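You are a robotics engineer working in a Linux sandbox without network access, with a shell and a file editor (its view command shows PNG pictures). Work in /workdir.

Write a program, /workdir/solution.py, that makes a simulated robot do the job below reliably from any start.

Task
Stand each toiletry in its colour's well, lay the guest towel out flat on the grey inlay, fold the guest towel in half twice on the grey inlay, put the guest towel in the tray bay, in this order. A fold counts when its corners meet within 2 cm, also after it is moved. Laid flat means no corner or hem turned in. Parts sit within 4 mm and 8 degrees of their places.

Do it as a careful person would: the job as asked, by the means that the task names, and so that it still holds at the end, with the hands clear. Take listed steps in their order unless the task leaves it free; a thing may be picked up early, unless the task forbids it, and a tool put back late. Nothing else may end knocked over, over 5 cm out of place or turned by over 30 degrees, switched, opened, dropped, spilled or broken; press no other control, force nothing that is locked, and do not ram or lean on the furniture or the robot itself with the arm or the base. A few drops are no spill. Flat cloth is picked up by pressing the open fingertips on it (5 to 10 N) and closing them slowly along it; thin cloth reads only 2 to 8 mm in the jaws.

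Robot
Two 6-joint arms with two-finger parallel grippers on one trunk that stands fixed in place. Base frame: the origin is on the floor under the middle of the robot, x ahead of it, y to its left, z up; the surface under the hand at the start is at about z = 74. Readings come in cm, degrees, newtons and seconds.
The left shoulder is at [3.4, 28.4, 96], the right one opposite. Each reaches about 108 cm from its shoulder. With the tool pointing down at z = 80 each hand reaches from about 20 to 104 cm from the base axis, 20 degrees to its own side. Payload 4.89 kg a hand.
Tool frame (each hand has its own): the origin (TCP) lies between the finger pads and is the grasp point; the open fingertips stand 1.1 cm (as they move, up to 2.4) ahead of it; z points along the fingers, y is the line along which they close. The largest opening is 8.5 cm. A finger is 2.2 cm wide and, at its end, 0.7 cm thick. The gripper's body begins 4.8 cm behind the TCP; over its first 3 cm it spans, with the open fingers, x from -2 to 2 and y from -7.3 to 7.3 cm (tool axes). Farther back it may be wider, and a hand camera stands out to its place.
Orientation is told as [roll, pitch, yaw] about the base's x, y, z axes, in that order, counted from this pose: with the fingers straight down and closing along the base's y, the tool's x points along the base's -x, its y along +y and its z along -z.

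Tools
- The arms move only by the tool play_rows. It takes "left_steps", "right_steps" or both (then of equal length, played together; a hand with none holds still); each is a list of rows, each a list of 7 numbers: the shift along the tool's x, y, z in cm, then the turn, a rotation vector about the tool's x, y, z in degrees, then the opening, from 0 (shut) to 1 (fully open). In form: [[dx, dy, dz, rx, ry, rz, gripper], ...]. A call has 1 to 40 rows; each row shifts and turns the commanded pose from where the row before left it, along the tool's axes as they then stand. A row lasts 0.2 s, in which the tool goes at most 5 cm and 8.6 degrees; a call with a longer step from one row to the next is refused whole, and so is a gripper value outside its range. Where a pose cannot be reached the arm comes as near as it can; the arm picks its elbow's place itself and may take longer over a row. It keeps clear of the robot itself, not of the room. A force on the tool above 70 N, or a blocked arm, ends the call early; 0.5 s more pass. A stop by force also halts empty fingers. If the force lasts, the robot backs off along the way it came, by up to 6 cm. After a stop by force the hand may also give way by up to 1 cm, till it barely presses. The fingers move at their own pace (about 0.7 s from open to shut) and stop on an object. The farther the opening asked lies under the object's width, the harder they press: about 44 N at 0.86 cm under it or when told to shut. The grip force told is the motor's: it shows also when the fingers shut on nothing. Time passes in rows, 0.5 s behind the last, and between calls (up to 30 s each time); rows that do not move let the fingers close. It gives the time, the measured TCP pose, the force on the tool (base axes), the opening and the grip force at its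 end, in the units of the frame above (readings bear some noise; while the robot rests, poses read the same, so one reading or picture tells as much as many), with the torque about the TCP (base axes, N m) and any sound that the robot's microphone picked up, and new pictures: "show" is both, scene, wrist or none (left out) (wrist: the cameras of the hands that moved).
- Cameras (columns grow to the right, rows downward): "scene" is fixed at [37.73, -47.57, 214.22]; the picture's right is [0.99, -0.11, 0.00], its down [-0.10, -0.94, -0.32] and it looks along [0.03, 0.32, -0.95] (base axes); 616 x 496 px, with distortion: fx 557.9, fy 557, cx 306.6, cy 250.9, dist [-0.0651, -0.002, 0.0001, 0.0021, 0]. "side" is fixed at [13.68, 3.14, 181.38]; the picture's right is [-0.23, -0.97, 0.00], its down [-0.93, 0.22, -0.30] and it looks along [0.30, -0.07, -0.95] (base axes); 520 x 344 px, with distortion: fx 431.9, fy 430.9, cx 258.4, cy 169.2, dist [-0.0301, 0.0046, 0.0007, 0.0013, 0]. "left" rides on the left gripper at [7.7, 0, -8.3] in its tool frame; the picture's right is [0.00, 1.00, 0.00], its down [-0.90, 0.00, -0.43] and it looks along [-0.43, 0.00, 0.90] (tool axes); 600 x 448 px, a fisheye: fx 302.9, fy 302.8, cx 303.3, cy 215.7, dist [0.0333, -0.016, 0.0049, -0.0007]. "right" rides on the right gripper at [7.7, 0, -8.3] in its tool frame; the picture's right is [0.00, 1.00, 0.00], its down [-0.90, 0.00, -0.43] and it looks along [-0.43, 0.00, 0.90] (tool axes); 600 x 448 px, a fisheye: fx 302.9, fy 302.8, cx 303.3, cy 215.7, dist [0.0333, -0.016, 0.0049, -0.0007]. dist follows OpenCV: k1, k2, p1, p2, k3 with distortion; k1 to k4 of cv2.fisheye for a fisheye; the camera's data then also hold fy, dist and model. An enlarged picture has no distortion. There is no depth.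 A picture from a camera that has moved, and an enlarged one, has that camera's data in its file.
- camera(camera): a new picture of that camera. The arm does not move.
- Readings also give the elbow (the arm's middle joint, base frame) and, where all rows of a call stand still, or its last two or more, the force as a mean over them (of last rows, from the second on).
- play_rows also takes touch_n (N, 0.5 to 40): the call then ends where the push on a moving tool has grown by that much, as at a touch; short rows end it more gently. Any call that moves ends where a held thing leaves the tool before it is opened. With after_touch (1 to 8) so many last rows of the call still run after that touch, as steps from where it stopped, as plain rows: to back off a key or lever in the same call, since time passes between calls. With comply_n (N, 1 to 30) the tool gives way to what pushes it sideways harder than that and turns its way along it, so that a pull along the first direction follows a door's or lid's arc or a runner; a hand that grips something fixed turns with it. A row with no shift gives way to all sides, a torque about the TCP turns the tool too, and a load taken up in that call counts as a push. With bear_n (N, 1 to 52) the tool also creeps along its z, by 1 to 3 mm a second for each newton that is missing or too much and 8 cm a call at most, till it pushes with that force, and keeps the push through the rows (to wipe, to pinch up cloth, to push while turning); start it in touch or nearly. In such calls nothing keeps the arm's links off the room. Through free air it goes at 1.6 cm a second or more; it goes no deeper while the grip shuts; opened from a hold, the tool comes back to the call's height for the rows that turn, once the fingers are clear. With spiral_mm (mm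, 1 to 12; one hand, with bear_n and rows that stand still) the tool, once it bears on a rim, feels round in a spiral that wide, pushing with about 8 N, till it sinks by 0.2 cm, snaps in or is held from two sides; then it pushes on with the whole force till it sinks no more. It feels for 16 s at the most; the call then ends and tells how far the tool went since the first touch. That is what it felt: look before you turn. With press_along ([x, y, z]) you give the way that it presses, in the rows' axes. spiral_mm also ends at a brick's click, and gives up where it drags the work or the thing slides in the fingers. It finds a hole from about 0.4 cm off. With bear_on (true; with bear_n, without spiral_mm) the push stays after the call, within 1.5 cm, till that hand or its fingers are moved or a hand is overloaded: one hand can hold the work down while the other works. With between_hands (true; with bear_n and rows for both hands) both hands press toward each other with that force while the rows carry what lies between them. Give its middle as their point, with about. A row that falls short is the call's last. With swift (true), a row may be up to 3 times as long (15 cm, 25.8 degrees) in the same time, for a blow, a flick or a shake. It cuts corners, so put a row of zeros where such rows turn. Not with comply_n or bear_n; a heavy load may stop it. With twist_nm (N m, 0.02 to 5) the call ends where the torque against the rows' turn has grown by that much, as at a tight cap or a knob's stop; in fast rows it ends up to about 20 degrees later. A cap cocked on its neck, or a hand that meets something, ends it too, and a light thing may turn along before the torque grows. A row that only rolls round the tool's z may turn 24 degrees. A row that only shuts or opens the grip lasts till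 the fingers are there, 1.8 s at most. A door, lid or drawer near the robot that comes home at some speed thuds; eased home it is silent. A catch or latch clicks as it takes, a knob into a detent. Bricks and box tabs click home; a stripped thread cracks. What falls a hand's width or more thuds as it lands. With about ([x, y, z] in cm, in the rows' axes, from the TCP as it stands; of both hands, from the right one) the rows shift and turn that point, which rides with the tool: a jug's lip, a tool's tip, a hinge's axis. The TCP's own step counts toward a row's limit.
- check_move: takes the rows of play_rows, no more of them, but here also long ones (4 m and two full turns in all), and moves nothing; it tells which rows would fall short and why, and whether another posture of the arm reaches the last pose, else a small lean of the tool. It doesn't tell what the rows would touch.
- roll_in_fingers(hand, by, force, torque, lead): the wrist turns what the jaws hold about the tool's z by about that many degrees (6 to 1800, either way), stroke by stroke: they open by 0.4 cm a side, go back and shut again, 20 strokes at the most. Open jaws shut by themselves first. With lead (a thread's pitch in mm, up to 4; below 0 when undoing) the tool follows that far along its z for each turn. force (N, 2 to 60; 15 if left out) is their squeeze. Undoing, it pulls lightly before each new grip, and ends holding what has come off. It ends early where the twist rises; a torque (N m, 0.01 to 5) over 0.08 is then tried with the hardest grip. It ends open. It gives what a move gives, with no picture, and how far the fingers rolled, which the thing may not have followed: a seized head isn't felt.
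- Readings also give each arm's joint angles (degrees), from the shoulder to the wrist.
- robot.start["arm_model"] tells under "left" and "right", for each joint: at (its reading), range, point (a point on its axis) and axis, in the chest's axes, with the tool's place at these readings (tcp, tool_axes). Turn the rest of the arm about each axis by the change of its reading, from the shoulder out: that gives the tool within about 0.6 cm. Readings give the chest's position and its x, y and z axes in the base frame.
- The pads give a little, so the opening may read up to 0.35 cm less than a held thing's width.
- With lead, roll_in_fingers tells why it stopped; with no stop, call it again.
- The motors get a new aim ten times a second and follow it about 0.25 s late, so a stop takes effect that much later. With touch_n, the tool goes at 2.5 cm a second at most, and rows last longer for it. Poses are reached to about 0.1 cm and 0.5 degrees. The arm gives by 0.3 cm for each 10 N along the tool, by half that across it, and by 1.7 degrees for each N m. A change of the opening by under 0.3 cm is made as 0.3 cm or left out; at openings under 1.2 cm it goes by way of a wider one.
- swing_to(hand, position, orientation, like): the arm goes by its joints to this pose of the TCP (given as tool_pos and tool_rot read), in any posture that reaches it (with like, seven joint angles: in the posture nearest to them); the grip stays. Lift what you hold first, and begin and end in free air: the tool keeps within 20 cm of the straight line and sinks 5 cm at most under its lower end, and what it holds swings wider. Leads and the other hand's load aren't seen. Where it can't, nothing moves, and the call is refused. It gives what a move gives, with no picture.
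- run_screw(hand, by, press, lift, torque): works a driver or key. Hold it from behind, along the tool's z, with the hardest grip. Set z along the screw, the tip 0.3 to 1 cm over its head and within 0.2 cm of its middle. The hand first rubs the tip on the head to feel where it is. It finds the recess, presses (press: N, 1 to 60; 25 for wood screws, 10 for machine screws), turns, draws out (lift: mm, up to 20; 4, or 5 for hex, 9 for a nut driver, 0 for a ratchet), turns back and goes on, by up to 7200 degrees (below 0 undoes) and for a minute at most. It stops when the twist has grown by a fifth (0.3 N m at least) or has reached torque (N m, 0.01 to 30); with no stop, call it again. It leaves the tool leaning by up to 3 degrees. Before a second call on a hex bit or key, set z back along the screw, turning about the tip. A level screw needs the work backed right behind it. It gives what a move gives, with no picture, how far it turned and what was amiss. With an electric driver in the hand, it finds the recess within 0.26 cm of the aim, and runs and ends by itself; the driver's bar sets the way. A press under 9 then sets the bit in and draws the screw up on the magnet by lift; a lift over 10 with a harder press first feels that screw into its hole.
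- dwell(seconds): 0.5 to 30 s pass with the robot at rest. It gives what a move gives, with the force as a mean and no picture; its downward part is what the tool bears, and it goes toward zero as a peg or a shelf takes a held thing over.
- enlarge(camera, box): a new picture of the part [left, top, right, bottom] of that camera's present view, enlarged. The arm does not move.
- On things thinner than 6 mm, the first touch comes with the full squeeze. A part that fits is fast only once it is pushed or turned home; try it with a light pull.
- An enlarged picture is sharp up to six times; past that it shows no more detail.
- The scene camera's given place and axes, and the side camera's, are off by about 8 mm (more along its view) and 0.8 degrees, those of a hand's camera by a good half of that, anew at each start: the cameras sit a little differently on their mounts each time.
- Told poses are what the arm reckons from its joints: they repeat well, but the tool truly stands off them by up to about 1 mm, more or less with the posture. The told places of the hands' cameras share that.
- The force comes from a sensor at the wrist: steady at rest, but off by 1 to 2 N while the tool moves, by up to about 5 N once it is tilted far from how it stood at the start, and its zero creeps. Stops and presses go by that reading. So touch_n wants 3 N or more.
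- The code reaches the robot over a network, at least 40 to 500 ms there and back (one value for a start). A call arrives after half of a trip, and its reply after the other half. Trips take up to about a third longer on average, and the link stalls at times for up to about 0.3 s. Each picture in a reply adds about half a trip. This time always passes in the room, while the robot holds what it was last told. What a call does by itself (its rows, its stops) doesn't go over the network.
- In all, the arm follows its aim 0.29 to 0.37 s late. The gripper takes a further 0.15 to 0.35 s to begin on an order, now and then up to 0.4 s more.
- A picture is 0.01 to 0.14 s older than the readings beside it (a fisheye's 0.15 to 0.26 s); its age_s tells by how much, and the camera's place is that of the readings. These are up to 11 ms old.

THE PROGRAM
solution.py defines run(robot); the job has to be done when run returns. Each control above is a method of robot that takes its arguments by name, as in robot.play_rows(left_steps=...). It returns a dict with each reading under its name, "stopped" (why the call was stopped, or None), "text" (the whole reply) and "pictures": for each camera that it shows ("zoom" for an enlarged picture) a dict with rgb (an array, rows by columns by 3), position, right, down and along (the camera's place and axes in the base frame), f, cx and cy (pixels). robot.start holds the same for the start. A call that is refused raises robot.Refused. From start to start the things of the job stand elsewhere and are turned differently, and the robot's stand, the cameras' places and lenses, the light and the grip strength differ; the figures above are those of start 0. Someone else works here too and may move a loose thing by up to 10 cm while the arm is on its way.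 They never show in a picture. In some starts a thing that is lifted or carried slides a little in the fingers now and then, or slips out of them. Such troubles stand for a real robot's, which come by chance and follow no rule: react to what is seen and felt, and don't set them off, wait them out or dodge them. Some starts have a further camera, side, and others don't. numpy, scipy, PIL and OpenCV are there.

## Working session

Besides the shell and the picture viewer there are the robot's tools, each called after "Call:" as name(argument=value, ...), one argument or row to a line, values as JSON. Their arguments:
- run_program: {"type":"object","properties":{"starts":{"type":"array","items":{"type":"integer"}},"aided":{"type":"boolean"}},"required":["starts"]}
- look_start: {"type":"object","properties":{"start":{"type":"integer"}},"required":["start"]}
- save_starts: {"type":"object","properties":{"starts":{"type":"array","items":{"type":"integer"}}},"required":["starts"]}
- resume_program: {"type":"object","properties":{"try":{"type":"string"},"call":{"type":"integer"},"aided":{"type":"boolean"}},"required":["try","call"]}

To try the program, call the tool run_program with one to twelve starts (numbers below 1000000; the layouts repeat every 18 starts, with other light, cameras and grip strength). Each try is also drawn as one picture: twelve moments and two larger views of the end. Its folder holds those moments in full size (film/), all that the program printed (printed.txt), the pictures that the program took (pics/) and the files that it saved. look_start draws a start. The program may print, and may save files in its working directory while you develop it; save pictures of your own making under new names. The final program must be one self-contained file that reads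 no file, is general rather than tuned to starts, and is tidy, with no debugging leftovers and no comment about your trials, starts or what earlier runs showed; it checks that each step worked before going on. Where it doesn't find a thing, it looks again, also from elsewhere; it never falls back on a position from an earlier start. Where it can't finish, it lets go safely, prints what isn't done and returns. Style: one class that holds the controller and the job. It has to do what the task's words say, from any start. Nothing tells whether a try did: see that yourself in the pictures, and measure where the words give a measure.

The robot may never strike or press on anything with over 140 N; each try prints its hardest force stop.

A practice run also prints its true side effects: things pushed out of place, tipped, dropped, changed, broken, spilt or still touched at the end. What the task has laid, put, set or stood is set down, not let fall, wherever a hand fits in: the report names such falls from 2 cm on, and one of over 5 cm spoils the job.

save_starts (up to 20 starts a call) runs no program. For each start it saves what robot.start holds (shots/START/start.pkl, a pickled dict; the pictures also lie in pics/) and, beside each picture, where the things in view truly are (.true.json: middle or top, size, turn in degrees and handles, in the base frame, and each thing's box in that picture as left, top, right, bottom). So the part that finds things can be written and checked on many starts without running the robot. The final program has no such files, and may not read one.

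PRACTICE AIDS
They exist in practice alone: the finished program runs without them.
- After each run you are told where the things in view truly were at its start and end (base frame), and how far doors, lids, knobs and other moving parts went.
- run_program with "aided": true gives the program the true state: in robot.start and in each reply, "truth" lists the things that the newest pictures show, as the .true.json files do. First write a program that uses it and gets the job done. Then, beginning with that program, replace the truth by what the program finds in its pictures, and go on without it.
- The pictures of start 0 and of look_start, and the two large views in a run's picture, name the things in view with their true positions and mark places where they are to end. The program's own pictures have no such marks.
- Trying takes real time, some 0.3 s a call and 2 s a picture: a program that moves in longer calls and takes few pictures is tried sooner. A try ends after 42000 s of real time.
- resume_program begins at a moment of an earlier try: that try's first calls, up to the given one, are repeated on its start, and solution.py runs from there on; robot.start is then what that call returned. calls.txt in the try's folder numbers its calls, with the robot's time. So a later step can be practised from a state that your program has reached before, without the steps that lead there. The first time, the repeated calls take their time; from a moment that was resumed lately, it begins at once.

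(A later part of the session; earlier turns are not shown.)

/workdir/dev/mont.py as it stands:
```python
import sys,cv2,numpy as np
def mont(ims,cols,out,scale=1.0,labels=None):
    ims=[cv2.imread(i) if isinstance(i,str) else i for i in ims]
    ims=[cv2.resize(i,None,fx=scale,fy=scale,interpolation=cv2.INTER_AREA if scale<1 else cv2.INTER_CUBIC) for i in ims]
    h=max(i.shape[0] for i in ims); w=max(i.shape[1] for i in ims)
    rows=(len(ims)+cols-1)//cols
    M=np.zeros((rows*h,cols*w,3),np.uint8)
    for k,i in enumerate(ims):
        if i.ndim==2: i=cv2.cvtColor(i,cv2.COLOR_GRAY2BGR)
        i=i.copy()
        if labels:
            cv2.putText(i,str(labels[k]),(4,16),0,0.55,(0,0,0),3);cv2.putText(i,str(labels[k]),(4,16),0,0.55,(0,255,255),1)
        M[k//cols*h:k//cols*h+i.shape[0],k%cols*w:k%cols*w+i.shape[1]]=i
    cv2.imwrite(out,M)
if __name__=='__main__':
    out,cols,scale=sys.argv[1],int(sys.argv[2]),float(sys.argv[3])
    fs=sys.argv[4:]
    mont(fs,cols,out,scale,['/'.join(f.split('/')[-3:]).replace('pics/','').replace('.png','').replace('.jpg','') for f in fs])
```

```bash
cd /workdir/dev && cat p2_bottles.py
```

```text
    # ---------------------------------------------------------------- planning grasps

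    def obstacles(self, but=None):
        """The height of all that is in the way, but for one bottle that is to be handled."""
        heap = np.minimum(distance_from(~self.towel), HEAP_HEIGHT)
        if but is not None:
            away = span(self.map_points, self.middle(but)[:2])
            heap = np.minimum(heap, 0.7 * np.maximum(away - 5, 0))
        heights = np.maximum(self.ground(), np.float32(heap))
        for bottle in self.bottles.values():
            if but is None or bottle.name != but.name:
                for rings in self.bottle_rings(bottle):
                    heights = np.maximum(heights, np.float32(map_polygon(rings) * rings[..., 2].max()))
        return heights

    @staticmethod
    def widened(heights):
        """The obstacles with ever wider margins around them, by margin."""
        return {cells * CELL: cv2.dilate(heights, cv2.getStructuringElement(
            cv2.MORPH_ELLIPSE, (2 * cells + 1,) * 2)) for cells in (0, 1, 2, 4, 6)}

    def strain(self, hand, place, axes):
        """How awkward a pose is for the arm: without end if out of reach or too near a wall."""
        arm = self.arm(hand, place, axes)
        wall = min(LEFT_WALL - arm.housings[:, 1].max(), arm.housings[:, 1].min() - RIGHT_WALL)
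        if (not 24 < arm.stretch < 80 or abs(arm.bend) > 55 or abs(arm.roll) > 160 or wall < 7.2
                or arm.housings[:, 2].min() < 13 or (SIDE[hand] * arm.housings[:, 1]).min() < -18):
            return np.inf
        lean = np.degrees(np.arccos(np.clip(-axes[2, 2], -1, 1)))
        return ((arm.roll / 150) ** 2 + (lean / 50) ** 2 + (arm.bend / 60) ** 2
                + 0.15 * max(10 - wall, 0) + 0.1 * max(arm.stretch - 74, 0))

    def best_pose(self, hand, held, goal, margins, slack):
        """The cheapest pose that brings a bottle, held so in the tool frame, to a goal."""
        shape = self.gripper_shape(2 * TOILETRIES[goal.name].radius + slack)
        points = np.vstack([shape.reshape(-1, 3), CAMERA_BOX])
        headroom = np.interp(points[:, 2], [-8, -2.5, -1.5], [1.2, 0.7, 0.15])
        if goal.axis[2] > 0.95:
            closings = [unit(np.cross(goal.axis, way)) for way in raised(CIRCLE, 0)]
        else:
            level = unit(np.cross(goal.axis, UP))
            closings = [turn(goal.axis, roll) @ level for roll in (0, 180, 12, -12, 168, -168)]
        grasp = np.array([np.cross([0, 1, 0], held.axis), [0, 1, 0], held.axis])
        best = (np.inf, None)
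        for closing in closings:
            axes = np.column_stack([np.cross(closing, goal.axis), closing, goal.axis]) @ grasp
            place = goal.foot - axes @ held.foot
            cost = self.strain(hand, place, axes) + 3 * abs(closing[2])
            if cost < best[0]:
                body = place + points @ axes.T
                room = [margin for margin, heights in margins.items()
                        if (body[:, 2] - headroom > map_value(heights, body)).all()]
                cost += 0.8 / (max(room) + 0.15) if room else np.inf
                if cost < best[0]:
                    best = (cost, (place, axes))
        return best

    @staticmethod
    def hold(bottle, tilt, higher=0.0):
        """A bottle in the tool frame, when the fingers meet its axis at this tilt."""
        kind = TOILETRIES[bottle.name]
        shoulder = kind.height - CAP_HEIGHT
        axis = turn([0, 1, 0], -tilt) @ -UP
        pads = (tip_ahead(2 * kind.radius) - 1.1) * UP
        pad_depth = 0.3 + higher + 1.1 * np.abs(axis).sum()
        if bottle.axis[2] > 0.95:
            level = max(shoulder - 0.9 + higher, TRAY_TOP - TRAY_FLOOR + pad_depth)
            return Bottle(bottle.name, pads - level * axis, axis)
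        below = unit(UP - axis * axis[2]) * max(pad_depth - kind.radius, 0)
        return Bottle(bottle.name, pads + below - (shoulder / 2 + 0.3) * axis, axis)

    def plan_transfer(self, hand, bottle, goal, tilts):
        """The cheapest way to take a bottle and put it at a goal with one grasp, or None."""
        margins = self.widened(self.obstacles(but=bottle))
        best = None
        for (slack, higher), tilt in product(((1.8, 0.0), (1.0, 0.0), (1.0, 0.5)), tilts):
            held = self.hold(bottle, tilt, higher)
            cost, take = self.best_pose(hand, held, bottle, margins, slack)
            cost += 2 / slack + 2 * higher
            if cost < (best.cost if best else np.inf):
                more, put = self.best_pose(hand, held, goal, margins, RELEASE_SLACK)
                if cost + more < (best.cost if best else np.inf):
                    best = SimpleNamespace(cost=cost + more, hand=hand, bottle=bottle, goal=goal,
                                           held=held, take=take, put=put, slack=slack)
        return best

    def relay_spots(self, bottle):
        """Free places on the inlay that both hands reach, the best first."""
        room = distance_from((self.obstacles(but=bottle) > 0.3) | self.clutter)
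        spots = np.mgrid[-10:10:2.0, -18:14:2.0].reshape(2, -1).T
        merit = np.minimum(map_value(room, spots), 9) - 0.12 * span(spots, [-4, -14])
        chosen = []
        for spot in spots[np.argsort(-merit)]:
            if map_value(room, spot) > 4 and all(span(spot, other) > 7 for other in chosen):
                chosen.append(spot)
        return [raised(spot, 0) for spot in chosen[:3]]

    def plan_for(self, bottle):
        """A bottle's next move: into its well, else upright on the inlay, else lying handier."""
        name, upright = bottle.name, bottle.axis[2] > 0.95
        hands = HANDS if bottle.foot[1] > -8 else HANDS[::-1]
        spots, choices = self.relay_spots(bottle), []
        if bottle.axis[2] > 0.995 and bottle.foot[1] < 16:
            choices.append(("right", Bottle(name, self.well(name), UP), range(-35, 1, 5)))
        tilts = range(-45, 46, 15) if upright else np.r_[-65:-24:5, 25:66:5]
        choices += [(hand, Bottle(name, spot, UP), tilts) for spot, hand in product(spots, hands)]
        if not upright:
            for spot, hand, heading in product(spots, hands, (150, -100, 100)):
                axis = turn(UP, heading * SIDE[hand])[:, 0]
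                lying = Bottle(name, spot + TOILETRIES[name].radius * UP - 3 * axis, axis)
                choices.append((hand, lying, np.r_[-130:-49:10, 50:131:10]))
        plans = (self.plan_transfer(hand, bottle, goal, tilts) for hand, goal, tilts in choices)
        return next(filter(None, plans), None)

    # ---------------------------------------------------------------- the toiletries

    def clear_level(self, hand, poses):
        """The lowest height of the TCP at which hand and load clear everything in these poses."""
        heights = cv2.dilate(self.obstacles(), np.ones((21, 21)))
        points = [self.gripper_shape(self.opening[hand]), self.gripper_shape(self.width(hand)), CAMERA_BOX]
        points += [self.bottle_rings(self.held[hand])] if self.held[hand] else []
        points = np.vstack([part.reshape(-1, 3) for part in points])
        body = np.vstack([raised(place, 0) + points @ axes.T for place, axes in poses])
        return (map_value(heights, body) + 1.5 - body[:, 2]).max()

    def travel(self, goals):
        """Takes hands to poses by way of a height that clears everything."""
        lifted, arrived = {}, {}
        for hand, goal in goals.items():
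            start = self.pose(hand)
            ends = [self.coordinates(hand, *pose) for pose in (start, goal)]
            level = self.clear_level(hand, map(self.pose_at, np.linspace(*ends, 30)))
            lifted[hand] = (raised(start[0], max(start[0][2], level)), start[1])
            arrived[hand] = (raised(goal[0], max(goal[0][2], level)), goal[1])
        self.move(lifted, lifted, arrived, arrived, goals)
        for hand, goal in goals.items():
            miss = self.step(self.pose(hand), goal)
            require(span(miss[:3], 0) < 0.6 and span(miss[3:], 0) < 3, f"the {hand} arm fell short")

    def look_from(self, **stations):
        """Views of the hands named, each from its station (x, y, z, yaw, pitch)."""
        self.opening.update(dict.fromkeys(stations, OPEN))
        self.travel({hand: (np.array(station[:3], float), attitude(*station[3:]))
                     for hand, station in stations.items()})
        return [self.look(hand) for hand in stations]

    def stands_in_well(self, name, views):
        bottle = Bottle(name, self.well(name), UP)
        patches = self.patches(views, name, self.middle(bottle))
        fit = self.fit_bottle(patches, bottle, np.eye(3)[:2])
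        return span(fit.foot, bottle.foot) < 0.45 and self.agreement(patches, fit) > 0.3

    def survey(self):
        """Finds tray, towel, board and toiletries, looking farther afield for what is missing."""
        views = self.look_from(left=(-11, 16, 25, -90, 26), right=(-6, -24, 26, 0, 15))
        views += self.look_from(left=(11, 16, 25, -90, 26), right=(9, -28, 22, 0, 15))
        views += self.look_from(right=OVER_WELLS)
        if not self.find_tray(views[-1]):
            views += self.look_from(right=(-1, -38, 30, 90, 15))
            require(self.find_tray(views[-1]), "the tray is not in sight")
        self.see_towel(views, 2)
        self.find_board(views)
        self.seated = {name for name in TOILETRIES if self.stands_in_well(name, views[3:])}
        self.bottles = {name: Bottle(name, self.well(name), UP) for name in self.seated}
        for station in (None, (-10, 14, 24), (14, 14, 22), (-10, 32, 22), (14, 32, 22), (26, 20, 17)):
            if station:
                x, y, z = station
                views += self.look_from(left=(x, y, z, 0, 15), right=(x, -y - 4, z, 0, 15))
            for name in TOILETRIES.keys() - self.bottles.keys():
                bottle = self.find_bottle(name, views)
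                if bottle:
                    self.bottles[name] = bottle
            if len(self.bottles) == len(TOILETRIES):
                break
        self.clutter = self.unknown_things(views)

    def stand_aside(self, hand):
        if SIDE[hand] * self.arm(hand, *self.pose(hand)).housings[0, 1] < 30:
            self.travel({hand: (np.array([-4, 33 * SIDE[hand], 26.0]), attitude())})

    def hover(self, bottle, place, axes, clearance):
        """The pose from which the fingers come straight down on both sides of a bottle."""
        rise = unit(UP - axes[:, 1] * axes[2, 1])
        return place + rise * (self.bottle_rings(bottle)[..., 2].max() + clearance - place[2]), axes

    def close_in(self, bottle):
        """Plans a bottle's next move, and refines it by a look from just above the grasp."""
        name = bottle.name
        for _ in range(3):
            plan = self.plan_for(bottle)
            require(plan, f"the {name} toiletry cannot be reached")
            self.stand_aside(OTHER[plan.hand])
            self.opening[plan.hand] = OPEN
            place, axes = self.hover(bottle, *plan.take, 4.0)
            place[2] = max(place[2], self.clear_level(plan.hand, [(place, axes)]))
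            self.travel({plan.hand: (place, axes)})
            view = self.look(plan.hand)
            close = self.patches([view], name, self.middle(bottle))
            freedom = (np.eye(3)[:2], [] if bottle.axis[2] > 0.95 else [UP])
            seen = self.trace_bottle(view, self.fit_bottle(close, bottle, *freedom), *freedom)
            require(self.agreement(close, seen) > 0.4, f"the {name} toiletry is not where it was")
            self.bottles[name] = seen
            if seen.axis @ bottle.axis > 0.98 and span(self.middle(seen), self.middle(bottle)) < 0.7:
                axes = Rotation.from_rotvec(np.cross(bottle.axis, seen.axis)).as_matrix() @ plan.take[1]
                plan.bottle, plan.take = seen, (seen.foot - axes @ plan.held.foot, axes)
                return plan
            bottle = seen
        raise RuntimeError(f"the {name} toiletry does not keep still")

    def take(self, plan):
        hand, bottle = plan.hand, plan.bottle
        width = 2 * TOILETRIES[bottle.name].radius
        self.grip([hand], width + plan.slack)
        self.move({hand: self.hover(bottle, *plan.take, 3.2)}, speed=6)
        touched = self.move({hand: plan.take}, speed=2.5, smooth=1, touch_n=7)
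        require(not touched or span(self.pose(hand)[0], plan.take[0]) < 0.4, "the fingers met something")
        self.grip([hand], width - SQUEEZE, rows=3)
        self.rest()
        place, axes = self.pose(hand)
        self.held[hand] = Bottle(bottle.name, (bottle.foot - place) @ axes * [1, 0, 1],
                                 unit(bottle.axis @ axes * [1, 0, 1]))
        del self.bottles[bottle.name]
        if not (-0.55 < self.width(hand) - width < 0.3 and self.reading[hand + "_finger_force"] > 8):
            self.let_go(hand)
            raise RuntimeError(f"the {bottle.name} toiletry is not in the fingers")

    def carried(self, hand):
        held, (place, axes) = self.held[hand], self.pose(hand)
        return Bottle(held.name, place + axes @ held.foot, axes @ held.axis)

    def glimpse(self, hand):
        """Where in the tool frame the held bottle's foot is seen."""
        place, axes = self.pose(hand)
        return (self.trace_bottle(self.look(hand), self.carried(hand), axes.T[::2]).foot - place) @ axes

    def aim(self, hand, goal, axes, above):
        """The pose near these axes that brings the held bottle this far above a goal."""
        held = self.held[hand]
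        error = np.cross(axes @ held.axis, goal.axis)
        axes = turn(error, np.degrees(np.arctan2(span(error, 0), axes @ held.axis @ goal.axis))) @ axes
        return {hand: (goal.foot + above * UP - axes @ held.foot, axes)}

    def put(self, plan):
        """Carries the held bottle to its goal and sets it down by touch."""
        hand, goal, axes = plan.hand, plan.goal, plan.put[1]
        if span(goal.foot, self.well(goal.name)) < 1:
            self.sink_into_well(hand, goal, axes)
        else:
            self.travel(self.aim(hand, goal, axes, 2.5))
            touched = self.move(self.aim(hand, goal, axes, -1.5), speed=1.3, smooth=1, touch_n=4)
            require(touched, f"the {goal.name} toiletry did not touch down")
        self.let_go(hand)

    def sink_into_well(self, hand, goal, axes):
        depth, before = TRAY_TOP - TRAY_FLOOR, self.glimpse(hand)
        self.travel(self.aim(hand, goal, axes, depth + 2.5))
        slide = self.glimpse(hand) - before
        if span(slide, 0) > 0.25:
            self.held[hand] = self.held[hand]._replace(foot=self.held[hand].foot + slide)
        self.move(self.aim(hand, goal, axes, depth + 0.6), speed=2.5, smooth=1, touch_n=5)
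        self.move(self.aim(hand, goal, axes, depth + 0.4), self.aim(hand, goal, axes, -1.2),
                  speed=0.8, smooth=1, touch_n=4)
        if self.carried(hand).foot[2] > TRAY_FLOOR + 0.7:
            self.play({hand: [[0] * 6 + [self.opening[hand]]] * 5}, bear_n=8, spiral_mm=8,
                      press_along=list(-self.pose(hand)[1][2]))
            require(self.carried(hand).foot[2] < TRAY_FLOOR + 0.7,
                    f"the {goal.name} toiletry does not enter its well")

    def let_go(self, hand):
        bottle = self.carried(hand)
        self.grip([hand], 2 * TOILETRIES[bottle.name].radius + RELEASE_SLACK, rows=3)
        self.held[hand] = None
        place, axes = self.hover(bottle, *self.pose(hand), 3.0)
        self.move({hand: (place, axes)}, {hand: (raised(place, 13), axes)}, speed=8, smooth=3)
        self.bottles[bottle.name] = bottle

    def lay_aside(self, hand):
        """Sets a held bottle down on a free place of the inlay."""
        if self.reading[hand + "_finger_force"] < 5:
            self.held[hand] = None
            return
        bottle, axes = self.carried(hand), self.pose(hand)[1]
        spot = [*self.relay_spots(bottle), np.zeros(3)][0]
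        drop = bottle.foot[2] - self.bottle_rings(bottle)[..., 2].min()
        goal = Bottle(bottle.name, spot + drop * UP, bottle.axis)
        self.travel(self.aim(hand, goal, axes, 3))
        self.move(self.aim(hand, goal, axes, -2), speed=1.2, smooth=1, touch_n=4)
        self.let_go(hand)

    def attempt(self, step, *arguments):
        """Runs a step. Tells whether it went through, and says why if not."""
        try:
            step(*arguments)
        except (RuntimeError, self.robot.Refused) as trouble:
            print(f"{step.__name__}: {trouble}")
            return False
        return True

    def free_hands(self):
        for hand in HANDS * 3:
            if self.held[hand]:
                self.attempt(self.lay_aside, hand)

    def advance_a_toiletry(self):
        """Surveys the table and brings one toiletry, move by move, into its well."""
        self.survey()
        if len(self.seated) == len(TOILETRIES):
            return
        waiting = [name for name in reversed(TOILETRIES) if name in self.bottles.keys() - self.seated]
        waiting.sort(key=lambda name: self.setbacks[name] // 2)
        name = next((name for name in waiting if self.plan_for(self.bottles[name])), None)
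        require(name, "no toiletry can be reached")
        self.setbacks[name] += 1
        bottle = self.bottles[name]
        for _ in range(3):
            plan = self.close_in(bottle)
            self.take(plan)
            self.put(plan)
            bottle = plan.goal
            if span(bottle.foot, self.well(name)) < 1:
                self.seated.add(name)
                break

    def stand_toiletries(self):
        for _ in range(24):
            all_put = len(self.seated) == len(TOILETRIES)
            done = self.attempt(self.advance_a_toiletry)
            self.free_hands()
            if all_put and done and len(self.seated) == len(TOILETRIES):
                return True
        return False
```

```bash
cd /workdir/dev && cat p1_find.py | head -250; cat lg.sh tv.py vv.py sv.py ed.py; ls ../runs
```

```text
    # ---------------------------------------------------------------- finding things

    def find_board(self, views):
        rgb, seen = self.top_view(views, BOARD_TOP)
        dark = (seen & (rgb.max(axis=-1) < 0.62) & (tint(rgb)[1] < 0.2) & ~grown(self.towel, 1)
                & (self.map_points[..., 0] > FRONT_EDGE) & (np.abs(self.map_points[..., 1] - 30) < 22))
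        points = self.map_points[largest_part(grown(grown(dark, -0.9), 0.9))].astype(np.float32)
        if len(points) * CELL ** 2 > 120:
            self.board = map_polygon(cv2.boxPoints(cv2.minAreaRect(points)))

    @staticmethod
    def on_tray(tray, points):
        """Table places of points given from the middle of a tray that lies at (x, y, yaw)."""
        return np.asarray(points) @ turn(UP, tray[2])[:2, :2].T + tray[:2]

    def well(self, name):
        """The middle of a well's floor."""
        return raised(self.on_tray(self.tray, [WELL_X[name], WELL_Y]), TRAY_FLOOR)

    def find_tray(self, view):
        """Finds the tray by its row of colour tags, then finely by the rims of tags and wells."""
        pixels = self.project(view, raised(self.map_points, TRAY_TOP))
        spots = {}
        for name in TOILETRIES:
            colour = sample(view.colours[name], pixels)
            spots[name] = cv2.blur(colour, (11, 9)) - cv2.blur(colour, (21, 21))
        middles = np.mgrid[-14:14:0.4, -52:-26:0.4].reshape(2, -1).T
        yaws = np.arange(-40, 41, 2)
        match = np.array([np.mean([
            map_value(spots[name], middles + self.on_tray([0, 0, yaw], [WELL_X[name], TAG_Y]))
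            for name in TOILETRIES], axis=0) for yaw in yaws])
        if match.max() < 0.15:
            return False
        row, column = np.unravel_index(match.argmax(), match.shape)
        coarse = np.array([*middles[column], yaws[row]])

        rims, normals = [], []
        for name, kind in TOILETRIES.items():
            if name not in self.seated:
                rims += list([WELL_X[name], WELL_Y] + (kind.radius + WELL_PLAY) * CIRCLE)
                normals += list(CIRCLE)
            for normal, along in product(CIRCLE[::6], (-0.6, 0, 0.6)):
                rims.append([WELL_X[name], TAG_Y] + (normal + along * normal[::-1]) * TAG_HALF)
                normals.append(normal)
        sides = rims + np.multiply.outer([-0.1, 0.1], normals)
        image = np.log(cv2.GaussianBlur(view.rgb, (0, 0), 0.8))

        def dullness(tray):
            inner, outer = sample(image, self.project(view, raised(self.on_tray(tray, sides), TRAY_TOP)))
            return -np.tanh(2 * span(inner, outer)).mean()

        nudges = product(np.arange(-0.4, 0.41, 0.2), np.arange(-0.4, 0.41, 0.2), (-1.2, 0, 1.2))
        start = min((coarse + nudge for nudge in nudges), key=dullness)
        self.tray = descend(dullness, start, [0.1, 0.1, 0.5])
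        return True

    @staticmethod
    def bottle_rings(bottle):
        """The two end circles of a bottle's body, label, shoulder and cap."""
        kind = TOILETRIES[bottle.name]
        shoulder = kind.height - CAP_HEIGHT
        levels = np.array([0, *(shoulder - LABEL_BELOW_SHOULDER), shoulder, kind.height])
        across = unit(np.cross(bottle.axis, [0.48, 0.6, 0.64]))
        circle = kind.radius * CIRCLE @ [across, np.cross(bottle.axis, across)]
        return (bottle.foot + np.c_[levels[:-1], levels[1:]][..., None, None] * bottle.axis
                + np.array([1, 1, 1, CAP_SHARE])[:, None, None, None] * circle)

    @staticmethod
    def middle(bottle):
        return bottle.foot + bottle.axis * (TOILETRIES[bottle.name].height - CAP_HEIGHT) / 2

    def patches(self, views, name, point):
        """What the views show around a point: a bottle's colour, white, and other bottles."""
        kind, found = TOILETRIES[name], []
        for view in views:
            pixel, distance = self.project(view, point), span(view.place, point)
            if sample(view.free, pixel[None])[0] < 0.5:
                continue
            scale = 12 * view.picture["f"] / distance / PATCH
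            corner = pixel - scale * PATCH / 2
            pixels = corner + scale * np.indices((PATCH, PATCH)).T
            rgb, colour = sample(view.rgb, pixels), sample(view.colours[name], pixels)
            hue, strength = tint(rgb)
            glare = ((np.abs(wrap(hue - kind.colour.hue)) < 30) & (rgb.max(axis=-1) > 1)
                     | (sample(view.picture["rgb"], pixels).max(axis=-1) > 248))
            doubt = np.maximum(sample(sum(view.colours.values()), pixels), 0.75 * glare)
            weight = sample(view.free, pixels) * scale * (1 - 0.8 * np.clip(doubt - colour, 0, 1))
            white = np.clip(2.2 - 10 * strength, 0, 1) * np.clip(1.4 * rgb[..., 1] - 0.7, 0, 1)
            found.append(SimpleNamespace(
                view=view, corner=corner, scale=scale, colour=colour, white=white, weight=weight,
                gains=[weight * (2 * colour - 0.8), weight * (0.5 * white - 0.3 - 0.3 * colour)]))
        return found

    def sketch(self, patch, rings):
        """A bottle as a patch would show it: body, label, shoulder and cap as 1 to 4."""
        outlines = (self.project(patch.view, rings).reshape(4, -1, 2) - patch.corner) / patch.scale
        outlines += 0.5 * unit(outlines.mean(axis=1, keepdims=True) - outlines)
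        canvas = np.zeros((PATCH, PATCH), np.uint8)
        for part in np.argsort(-span(rings.mean(axis=(1, 2)), patch.view.place)):
            hull = cv2.convexHull(np.rint(16 * outlines[part]).astype(np.int32))
            cv2.fillConvexPoly(canvas, hull, int(1 + part), shift=4)
        return canvas

    def gain(self, patches, bottle):
        rings = self.bottle_rings(bottle)
        total = 0.0
        for patch in patches:
            canvas = self.sketch(patch, rings)
            total += np.where(canvas & 1, *patch.gains)[canvas > 0].sum()
        return total

    def agreement(self, patches, bottle):
        """From 0 to 1, how far a bottle's colour and its white cap are just where they should be."""
        both, either, white, cap = 0.0, 1e-6, 1e-6, 1e-6
        for patch in patches:
            canvas = self.sketch(patch, self.bottle_rings(bottle))
            near = cv2.dilate(canvas, np.ones((25, 25))) > 0
            both += (patch.weight * patch.colour * (canvas & 1)).sum()
            either += (patch.weight * np.maximum(patch.colour, canvas & 1))[near].sum()
            white += (patch.weight * patch.white)[canvas == 4].sum()
            cap += patch.weight[canvas == 4].sum()
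        return both / either * min(0.5 + 2 * white / cap, 1)

    def nudged(self, bottle, shifts, pivots, amounts):
        """A bottle shifted along some directions and turned about others, by 0.3 rad for 1."""
        middle = self.middle(bottle)
        turning = 0.3 * np.dot(amounts[len(shifts):], np.reshape(pivots, (-1, 3)))
        foot, axis = Rotation.from_rotvec(turning).apply([bottle.foot - middle, bottle.axis])
        return Bottle(bottle.name, middle + np.dot(amounts[:len(shifts)], shifts) + foot, axis)

    def fit_bottle(self, patches, bottle, shifts, pivots=()):
        """Shifts and turns a bottle's model till its colours match best."""
        amounts = np.zeros(len(shifts) + len(pivots))
        for size in (0.6, -0.2):
            amounts = descend(lambda x: -self.gain(patches, self.nudged(bottle, shifts, pivots, x)),
                              amounts, [size] * len(amounts))
        return self.nudged(bottle, shifts, pivots, amounts)

    @staticmethod
    def bottle_contours(bottle, eye):
        """The lines that a bottle shows to an eye, each as a row of points."""
        kind, ramp = TOILETRIES[bottle.name], np.linspace(-1, 1, 12)
        shoulder, cap = kind.height - CAP_HEIGHT, CAP_SHARE * kind.radius
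        sideways = np.cross(bottle.axis, eye - bottle.foot)
        limb = np.arccos(kind.radius / max(span(sideways, 0), 1.2 * kind.radius))
        far_end = shoulder if (eye - bottle.foot) @ bottle.axis > 0 else 0
        lines = [(level, kind.radius, limb * ramp)
                 for level in (0, *(shoulder - LABEL_BELOW_SHOULDER))]
        lines.append((far_end, kind.radius, np.pi + (np.pi - limb) * ramp))
        for side in (1, -1):
            lines += [(shoulder * (part + 0.23 * ramp), kind.radius, side * limb)
                      for part in (0.25, 0.75)]
            lines.append((kind.height, cap, side * np.pi / 2 * (1 + ramp)))
        level, radius, angle = np.array([np.broadcast_arrays(*line) for line in lines]).swapaxes(0, 1)
        frame = [np.cross(unit(sideways), bottle.axis), unit(sideways), bottle.axis]
        return bottle.foot + np.stack([radius * np.cos(angle), radius * np.sin(angle), level], -1) @ frame

    def sharpness(self, view, bottle, reach=1.5):
        """From 0 to 1, how clearly a view shows edges along a bottle's contours."""
        pixels = self.project(view, self.bottle_contours(bottle, view.place))
        normals = unit(np.gradient(pixels, axis=1))[..., ::-1] * [1, -1]
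        inner, outer = np.log(0.05 + sample(view.rgb, pixels + np.multiply.outer([-reach, reach], normals)))
        free = sample(view.free, pixels)
        return (np.tanh(3 * span(inner, outer)) * free + 0.45 * (1 - free)).mean()

    def trace_bottle(self, view, bottle, shifts, pivots=()):
        """Shifts and turns a bottle's model till its contours lie on a close view's edges."""
        def dullness(amounts, reach=1.5):
            return -self.sharpness(view, self.nudged(bottle, shifts, pivots, amounts), reach)

        count = len(shifts) + len(pivots)
        guesses = sorted(product((-0.5, -0.25, 0, 0.25, 0.5), repeat=count), key=lambda x: dullness(x, 3))
        fits = [descend(dullness, np.array(guess), [0.15] * count) for guess in [[0] * count] + guesses[:3]]
        return self.nudged(bottle, shifts, pivots, min(fits, key=dullness))

    def settle(self, patches, bottle):
        """Refits a bottle on the ground where it is, or above that if several views show it so."""
        upright = bottle.axis[2] > 0.95
        level = map_value(self.ground(), self.middle(bottle))
        level += 0 if upright else TOILETRIES[bottle.name].radius
        resting = self.fit_bottle(patches, bottle._replace(foot=raised(bottle.foot, level)),
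                                  np.eye(3)[:2], [] if upright else [UP])
        if len(patches) < 2:
            return resting
        free = self.fit_bottle(patches, resting, np.eye(3),
                               [] if upright else [UP, np.cross(UP, bottle.axis)])
        propped = (self.middle(free)[2] > self.middle(resting)[2] + 0.25
                   and self.agreement(patches, free) > self.agreement(patches, resting) + 0.08)
        return free if propped else resting

    def search_pose(self, patches, name, point):
        """The best match among the ways that a bottle can stand or lie near a point."""
        point = raised(point, map_value(self.ground(), point))
        spots = point + raised([(0, 0), *(1.3 * CIRCLE[::4])], 0)
        standing = [Bottle(name, spot, UP) for spot in spots]
        lying = [Bottle(name, spot + TOILETRIES[name].radius * UP - 1.8 * axis, axis)
                 for axis in raised(CIRCLE[::2], 0) for spot in spots]
        for guesses in (standing, lying):
            guesses.sort(key=lambda guess: -self.gain(patches, guess))
        turned = next(guess for guess in lying if guess.axis @ lying[0].axis < -0.7)
        fits = [self.fit_bottle(patches, guess, np.eye(3)[:2], pivots)
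                for guess, pivots in ((standing[0], []), (lying[0], [UP]), (turned, [UP]))]
        return max(fits, key=lambda fit: self.gain(patches, fit))

    def find_bottle(self, name, views):
        """The best match for a toiletry among the blobs of its colour, or None."""
        kind, seeds = TOILETRIES[name], []
        tag = self.on_tray(self.tray, [WELL_X[name], TAG_Y])
        for view in views:
            mask = cv2.morphologyEx(np.uint8(view.colours[name] > 0.5), cv2.MORPH_OPEN, np.ones((2, 2)))
            mask = cv2.morphologyEx(mask, cv2.MORPH_CLOSE, np.ones((5, 5)))
            _, labels, stats, pixels = cv2.connectedComponentsWithStats(mask)
            for label, point in enumerate(self.locate(view, pixels[1:], 2.5), 1):
                area = stats[label, 4] * (span(view.place, point) / view.picture["f"]) ** 2
                if (0.8 < area < 40 and FRONT_EDGE - 4 < point[0] < 42 and span(point[:2], tag) > 1.6
                        and RIGHT_WALL < point[1] < LEFT_WALL and unit(view.place - point)[2] > 0.55):
                    vivid = np.percentile(tint(view.rgb[labels == label])[1], 80) - 0.8 * kind.colour.on_wood
                    seeds.append((min(area, 5) * vivid / span(view.place, point), point))
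        tried, best, best_agreement = [], None, 0.38
        for _, point in sorted(seeds, key=lambda seed: -seed[0]):
            if len(tried) > 5 or best_agreement > 0.62 or any(span(point, p) < 2.5 for p in tried):
                continue
            tried.append(point)
            steep = [view for view in views if unit(view.place - point)[2] > 0.55]
            for _ in range(2):
                patches = self.patches(steep, name, point)
                bottle = self.search_pose(patches, name, point)
                point = bottle.foot + 2 * bottle.axis
            if self.agreement(patches, bottle) > 0.25:
                bottle = self.settle(patches, bottle)
            if self.agreement(patches, bottle) > best_agreement:
                best, best_agreement = bottle, self.agreement(patches, bottle)
        return best

    def unknown_things(self, views):
        """Where on the map the colours show of toiletries that were not made out."""
        marks = np.zeros(MAP_SHAPE, bool)
        for name, view in product(TOILETRIES.keys() - self.bottles.keys(), views[:5]):
            marks |= sample(view.colours[name], self.project(view, raised(self.map_points, 2))) > 0.5
        return grown(grown(marks & ~grown(self.towel, 2), -0.3), 1) & self.inlay

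    def ground(self):
        """The height of the table, the board and the tray on the map."""
        heights = np.float32(self.board * BOARD_TOP)
        if self.tray is not None:
            for y, half, height in ((0, TRAY_HALF, TRAY_TOP), (BAY_Y, BAY_HALF, TRAY_FLOOR)):
                heights[map_polygon(self.on_tray(self.tray, rectangle([0, y], half)))] = height
        return heights
#!/bin/bash
# lg.sh RUN [extra grep -v]
grep -v "look_from\|travel\|>rest\|stretch \|shift \|grip ${2:+\|$2}" /workdir/runs/$1*/log.txt | cut -c1-200
"""top views: tv.py cols scale RUN:ids[:h] ..."""
from off import *
def tv(run,ids,height=.5,box=(-27,27,-32,32),draw=True):
    h,vs=load(run,ids); h.see_towel(vs,height); rgb,seen=h.top_view(vs,height); im=bgr(rgb*seen[...,None])
    a,b=np.int32(to_cells([[box[0],box[2]],[box[1],box[3]]])); im=cv2.resize(im[a[0]:b[0],a[1]:b[1]],None,fx=2,fy=2)
    px=lambda p:tuple(np.int32((to_cells(p)-a)*2+1)[::-1].tolist())
    if draw:
      try:
        for c in h.towel_corners(): cv2.line(im,px(c.tip),px(c.tip+2.5*c.inward),(0,160,0) if c.flaw<1 else (255,0,0),2)
        for p in h.outline()[::3]: im[px(p)[1]%im.shape[0],px(p)[0]%im.shape[1]]=0
      except RuntimeError: pass
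    t=[t for t in vs[-1].truth or [] if t['name']=='guest towel']
    if t:
        for c in t[0]['own_corners']: cv2.circle(im,px(c-h.origin),4,(0,0,0),1)
    return im
if __name__=='__main__':
    ims=[];lab=[]
    for a in sys.argv[3:]:
        p=a.split(':'); ims.append(tv(glob.glob('/workdir/runs/'+p[0].replace('_','_start')+('' if '_' in p[0] else '_*'))[0],[int(i) for i in p[1].split(',')],*map(float,p[2:3]),*([tuple(map(float,p[3].split(',')))] if len(p)>3 else []))); lab.append(':'.join(p[:2]))
    mont(ims,int(sys.argv[1]),'/workdir/view/a.jpg',float(sys.argv[2]),lab)
"""vv.py RUN cols scale items: 'a,b:z' top view or raw id"""
from tv import *
r=glob.glob('/workdir/runs/'+sys.argv[1].replace('_','_start')+('' if '_' in sys.argv[1] else '_*'))[0]; ims=[]
for a in sys.argv[4:]:
    if ':' in a:
        p=a.split(':'); y=float(p[2]) if len(p)>2 else 8
        ims.append(cv2.resize(tv(r,[int(i) for i in p[0].split(',')],float(p[1]),(-20,20,y-26.7,y+26.7)),(600,448)))
    else: ims.append(np.ascontiguousarray(load(r,[int(a)])[1][0].picture['rgb'][...,::-1]))
mont(ims,int(sys.argv[2]),'/workdir/view/a.jpg',float(sys.argv[3]),sys.argv[4:])
from off import *
r=sys.argv[1]; cols=int(sys.argv[2]); sc=float(sys.argv[3]); ids=[int(x.strip('V')) for x in sys.argv[4:]]
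h,vs=load('/workdir/runs/'+r,ids); mont([np.ascontiguousarray(v.picture['rgb'][...,::-1]) for v in vs],cols,'/workdir/view/a.jpg',sc,ids)
import glob
def rep(a,b,f=None):
    hits=[g for g in ([f] if f else sorted(glob.glob('/workdir/dev/p[0-9]_*.py'))) if a in open(g).read()]
    assert len(hits)==1 and open(hits[0]).read().count(a)==1,(a,hits)
    s=open(hits[0]).read().replace(a,b); open(hits[0],'w').write(s)
def method(name,text):
    """replace a whole method (with its decorator) by text"""
    import re
    for g in sorted(glob.glob('/workdir/dev/p[0-9]_*.py')):
        s=open(g).read()
        m=re.search(r'^(    @staticmethod\n)?    def %s\(.*?(?=^\n    (def |@|# ---)|\Z)'%name,s,re.S|re.M)
        if m:
            text=text.lstrip('\n'); open(g,'w').write(s[:m.start()]+text+s[m.end()+(0 if text else 1):]); return
    raise KeyError(name)
002_start0
003_start7
004_start7
005_start7
006_start16
006_start2
007_start15
007_start16
007_start2
007_start6
008_start15
008_start16
008_start2
008_start6
008_start7
008_start8
010_start1
010_start10
010_start11
010_start13
010_start15
010_start17
010_start3
010_start4
010_start5
010_start6
010_start8
010_start9
011_start11
011_start13
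011_start15
011_start3
011_start5
012_start5
013_start12
013_start14
013_start5
014_start12
015_start12
016_start12
017_start12
018_start12
019_start12
020_start12
021_start12
022_start12
023_start12
```

```bash
cd /workdir/dev; cat off.py | head -50; ./lg.sh 021 | tail -30; ./lg.sh 023 | tail -40
```

```text
import glob, pickle, os, sys, time
sys.path.insert(0,'/workdir/dev')
from mont import mont
exec(''.join(open(f).read() for f in sorted(glob.glob('/workdir/dev/p[0-9]_*.py'))))
np.set_printoptions(precision=2, suppress=True, linewidth=200)
NAMES={'green':'lip balm pot','yellow':'sun lotion flask','purple':'bath salts jar','pink':'hand cream flask','blue':'mouthwash flask','orange':'bath oil flask'}
def load(run, ids, h=None):
    vs=[]
    for i in ids:
        d=pickle.load(open(f'{run}/v{i:03d}.pkl','rb'))
        if 'rgb' not in d['pic']: d['pic']['rgb']=cv2.imdecode(d['png'],1)
        if h is None: h=Housekeeper(SimpleNamespace(start=dict(d['reading'],arm_model=d['arm']))); h.T={}
        h.reading=d['reading']; h.origin=d['origin']; h.mount_error=d['mount']; h.grey=d['grey']
        for k,x in d.get('state',{}).items(): setattr(h,k,x)
        for t in d['truth'] or []: h.T[t['name']]=t
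        v=h.view_of(d['hand'],d['pic']); v.truth=d['truth']; vs.append(v)
    return h,vs
def bgr(rgb,g=170): return np.ascontiguousarray(np.clip(rgb*g,0,255).astype(np.uint8)[...,::-1])
def runs(n): return sorted(glob.glob(f'/workdir/runs/{n:03d}_*'),key=lambda s:int(s.split('start')[-1].split('_')[0]))
TRUE  -12.1,22.4,0.3 | -12.0,-22.5,0.3 | 17.6,-22.4,0.5 | 17.5,22.2,0.5 top 0.9 open 1.0 
SEEN area 1347 -11.8,-22.4 45 f0.3 s0.9 | 17.6,-22.4 136 f0.2 s-0.9 | 17.4,22.0 -137 f0.3 s0.9 | -12.0,22.4 -45 f0.2 s-0.9
  #319 t749 pinch L -10.7,-19.5,2.7/-0,-0,0 F-0,-3,11 w0.31/12 R 16.2,-19.4,2.7/0,-0,-0 F1,-1,10 w0.48/35 
  #320 t753  L -10.8,0.4,15.3/0,0,0 F-1,-1,0 w0.31/11 R 16.1,0.1,15.2/-0,0,-1 F1,0,0 w0.48/35 
  #321 V3 left 
TRUE  -12.2,22.0,0.3 | -11.4,0.3,14.1 | 17.1,-0.1,12.9 | 17.4,22.2,0.5 top 14.1 open 0.64 
  #322 V4 right 
TRUE  -12.2,22.0,0.3 | -11.4,0.2,14.1 | 17.1,0.0,12.9 | 17.4,22.2,0.5 top 14.1 open 0.64 
  #323 t757  L -10.8,20.0,3.7/0,0,0 F-0,-1,1 w0.31/11 R 16.2,19.6,3.6/-0,0,-3 F1,-0,1 w0.48/35 
  #324 V5 left 
TRUE  -12.2,22.3,0.3 | -11.4,19.9,2.5 | 17.2,19.4,1.4 | 17.2,22.9,0.4 top 2.9 open 0.51 
  #325 V6 right 
TRUE  -12.2,22.3,0.3 | -11.1,21.5,1.3 | 17.4,22.6,1.6 | 17.2,22.9,0.3 top 2.3 open 0.51 
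SEEN area 655 -12.0,-0.1 48 f0.3 s0.0 | 18.1,1.6 137 f0.3 s0.0 | 17.5,22.6 -139 f0.3 s0.8 | -11.9,22.4 -43 f0.2 s-0.9
  #332 t778 pinch L 14.0,21.4,2.9/-0,0,-89 F-2,-0,14 w1.09/32 R 14.5,3.1,2.9/0,-0,95 F3,-0,11 w1.04/32 
  #333 t781  L 2.2,21.1,9.8/0,0,-90 F-0,-5,0 w1.01/31 R 2.4,2.1,10.0/0,0,92 F1,5,0 w1.04/33 
  #334 V9 left 
TRUE  -11.9,22.4,0.3 | -10.8,21.5,1.3 | 2.6,22.4,9.0 | 2.3,22.0,8.3 top 9.0 open 0.32 
  #335 V10 right 
  #336 t785  L -9.5,20.9,4.5/-0,-0,-91 F0,-12,0 w1.01/31 R -9.4,1.6,4.7/0,-0,90 F2,10,3 w1.01/31 
  #337 V11 left 
TRUE  -12.2,22.5,0.3 | -11.2,21.6,1.2 | -9.0,22.2,3.7 | -9.3,21.6,3.1 top 3.7 open 0.25 
  #338 V12 right 
TRUE  -12.5,22.1,0.3 | -11.5,21.3,0.9 | -12.8,21.6,1.9 | -10.5,20.9,2.4 top 4.7 open 0.26 
SEEN area 335 -13.1,-0.2 46 f0.6 s0.0 | 0.9,-0.2 132 f0.3 s0.0 | 2.6,21.7 -139 f0.1 s0.9 | -12.8,22.4 -47 f0.8 s-0.5
  #329 t775  L -10.1,19.2,3.7/0,0,0 F-0,-1,0 w0.00/28 R 14.0,4.3,3.3/0,-0,0 F0,0,1 w0.00/27 
  #330 S1 nudged
TRUE nudged -11.9,22.4,0.3 | -12.1,21.3,1.2 | 16.4,22.9,1.7 | 17.7,22.2,0.3 top 1.8 open 0.5 
  #332 S2 up
TRUE up -11.9,22.4,0.3 | -12.1,21.3,1.2 | 16.4,22.9,1.7 | 17.7,22.2,0.3 top 1.8 open 0.5 
TRUE  -11.9,22.4,0.3 | -12.1,21.3,1.2 | 16.4,22.9,1.7 | 17.7,22.2,0.3 top 1.8 open 0.5 
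SEEN area 661 -12.5,0.0 44 f0.3 s0.0 | 17.8,1.5 141 f0.3 s0.0 | 17.5,23.5 -132 f1.2 s0.8 | -11.7,22.4 -45 f0.3 s-0.9
  #337 t792 pinch L 13.7,20.8,3.0/-0,-1,-89 F2,-2,10 w0.73/28 R 13.8,2.9,2.9/0,-0,94 F3,3,10 w1.09/35 
  #338 t797  L -9.0,20.3,4.4/-0,0,-92 F1,-4,3 w0.67/26 R -9.6,2.0,4.3/0,-0,91 F2,4,3 w1.01/35 
  #339 S5 held
TRUE held -13.2,22.3,0.3 | -13.5,21.3,1.3 | -8.8,22.2,4.0 | -8.6,21.1,1.7 top 4.3 open 0.25 
  #341 S6 open
TRUE open -13.0,22.5,0.3 | -13.4,21.4,1.2 | -9.9,22.1,4.3 | -8.0,21.1,2.0 top 4.6 open 0.25 
  #342 t803  L -13.8,20.4,10.6/-0,-0,-92 F-1,-0,-0 w2.49/0 R -14.5,2.0,10.4/-0,1,91 F1,0,-0 w2.52/0 
  #343 V7 left 
TRUE  -13.1,22.4,0.3 | -13.5,21.4,0.9 | -12.4,22.4,1.5 | -11.2,21.4,3.3 top 3.7 open 0.26 
  #344 V8 right 
SEEN area 334 -14.0,-0.2 46 f0.8 s0.0 | 0.3,-0.2 132 f0.4 s0.0 | 1.4,22.1 -137 f0.1 s0.9 | -12.7,22.4 -47 f0.4 s-0.8
  #349 t818 pinch L -3.6,19.7,3.4/-0,0,-89 F-1,-1,14 w1.57/31 R -4.3,2.4,3.5/-0,-0,85 F3,0,13 w1.12/34 
  #350 S11 pinched
TRUE pinched -13.8,22.3,0.3 | -14.1,21.3,0.9 | -12.9,22.3,1.4 | -11.7,21.4,3.2 top 4.1 open 0.22 
  #351 V12 left 
TRUE  -13.8,22.3,0.3 | -14.1,21.3,0.9 | -12.9,22.3,1.4 | -11.7,21.4,3.2 top 4.1 open 0.22 
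  #352 V13 right 
  #353 t823  L -9.7,20.0,19.4/0,0,-89 F-1,-1,0 w1.43/26 R -10.4,2.6,19.5/-0,-0,85 F1,1,-0 w1.04/31 
  #354 S14 hang
TRUE hang -9.7,21.9,3.0 | -10.6,21.2,4.9 | -10.7,22.1,7.1 | -12.9,21.4,9.4 top 20.0 open 0.09 
  #355 V15 left 
TRUE  -9.9,21.9,3.0 | -10.7,21.2,4.9 | -10.8,22.1,7.2 | -13.1,21.4,9.4 top 20.0 open 0.09 
  #356 V16 right 
TRUE  -9.8,21.9,3.0 | -10.6,21.2,4.9 | -10.9,22.1,7.2 | -12.9,21.5,9.4 top 20.0 open 0.09 
  #357 t828  L -1.7,19.6,4.2/-0,0,-90 F-1,-1,2 w1.43/26 R -2.3,2.4,4.2/0,-0,85 F-1,0,2 w1.04/31 
  #358 S17 laid
TRUE laid -14.1,22.1,0.3 | -13.0,21.3,1.0 | -11.3,22.1,1.4 | -9.9,21.6,3.2 top 4.8 open 0.24 
TRUE  -15.0,22.0,0.3 | -14.0,21.2,1.0 | -12.3,22.1,1.4 | -11.1,21.6,3.2 top 3.6 open 0.27 
SEEN area 337 -14.8,-0.1 39 f0.9 s0.0 | -0.2,-0.2 132 f0.5 s0.0 | -0.4,21.9 -139 f0.5 s0.9 | -14.4,22.1 -45 f0.2 s-0.8
```

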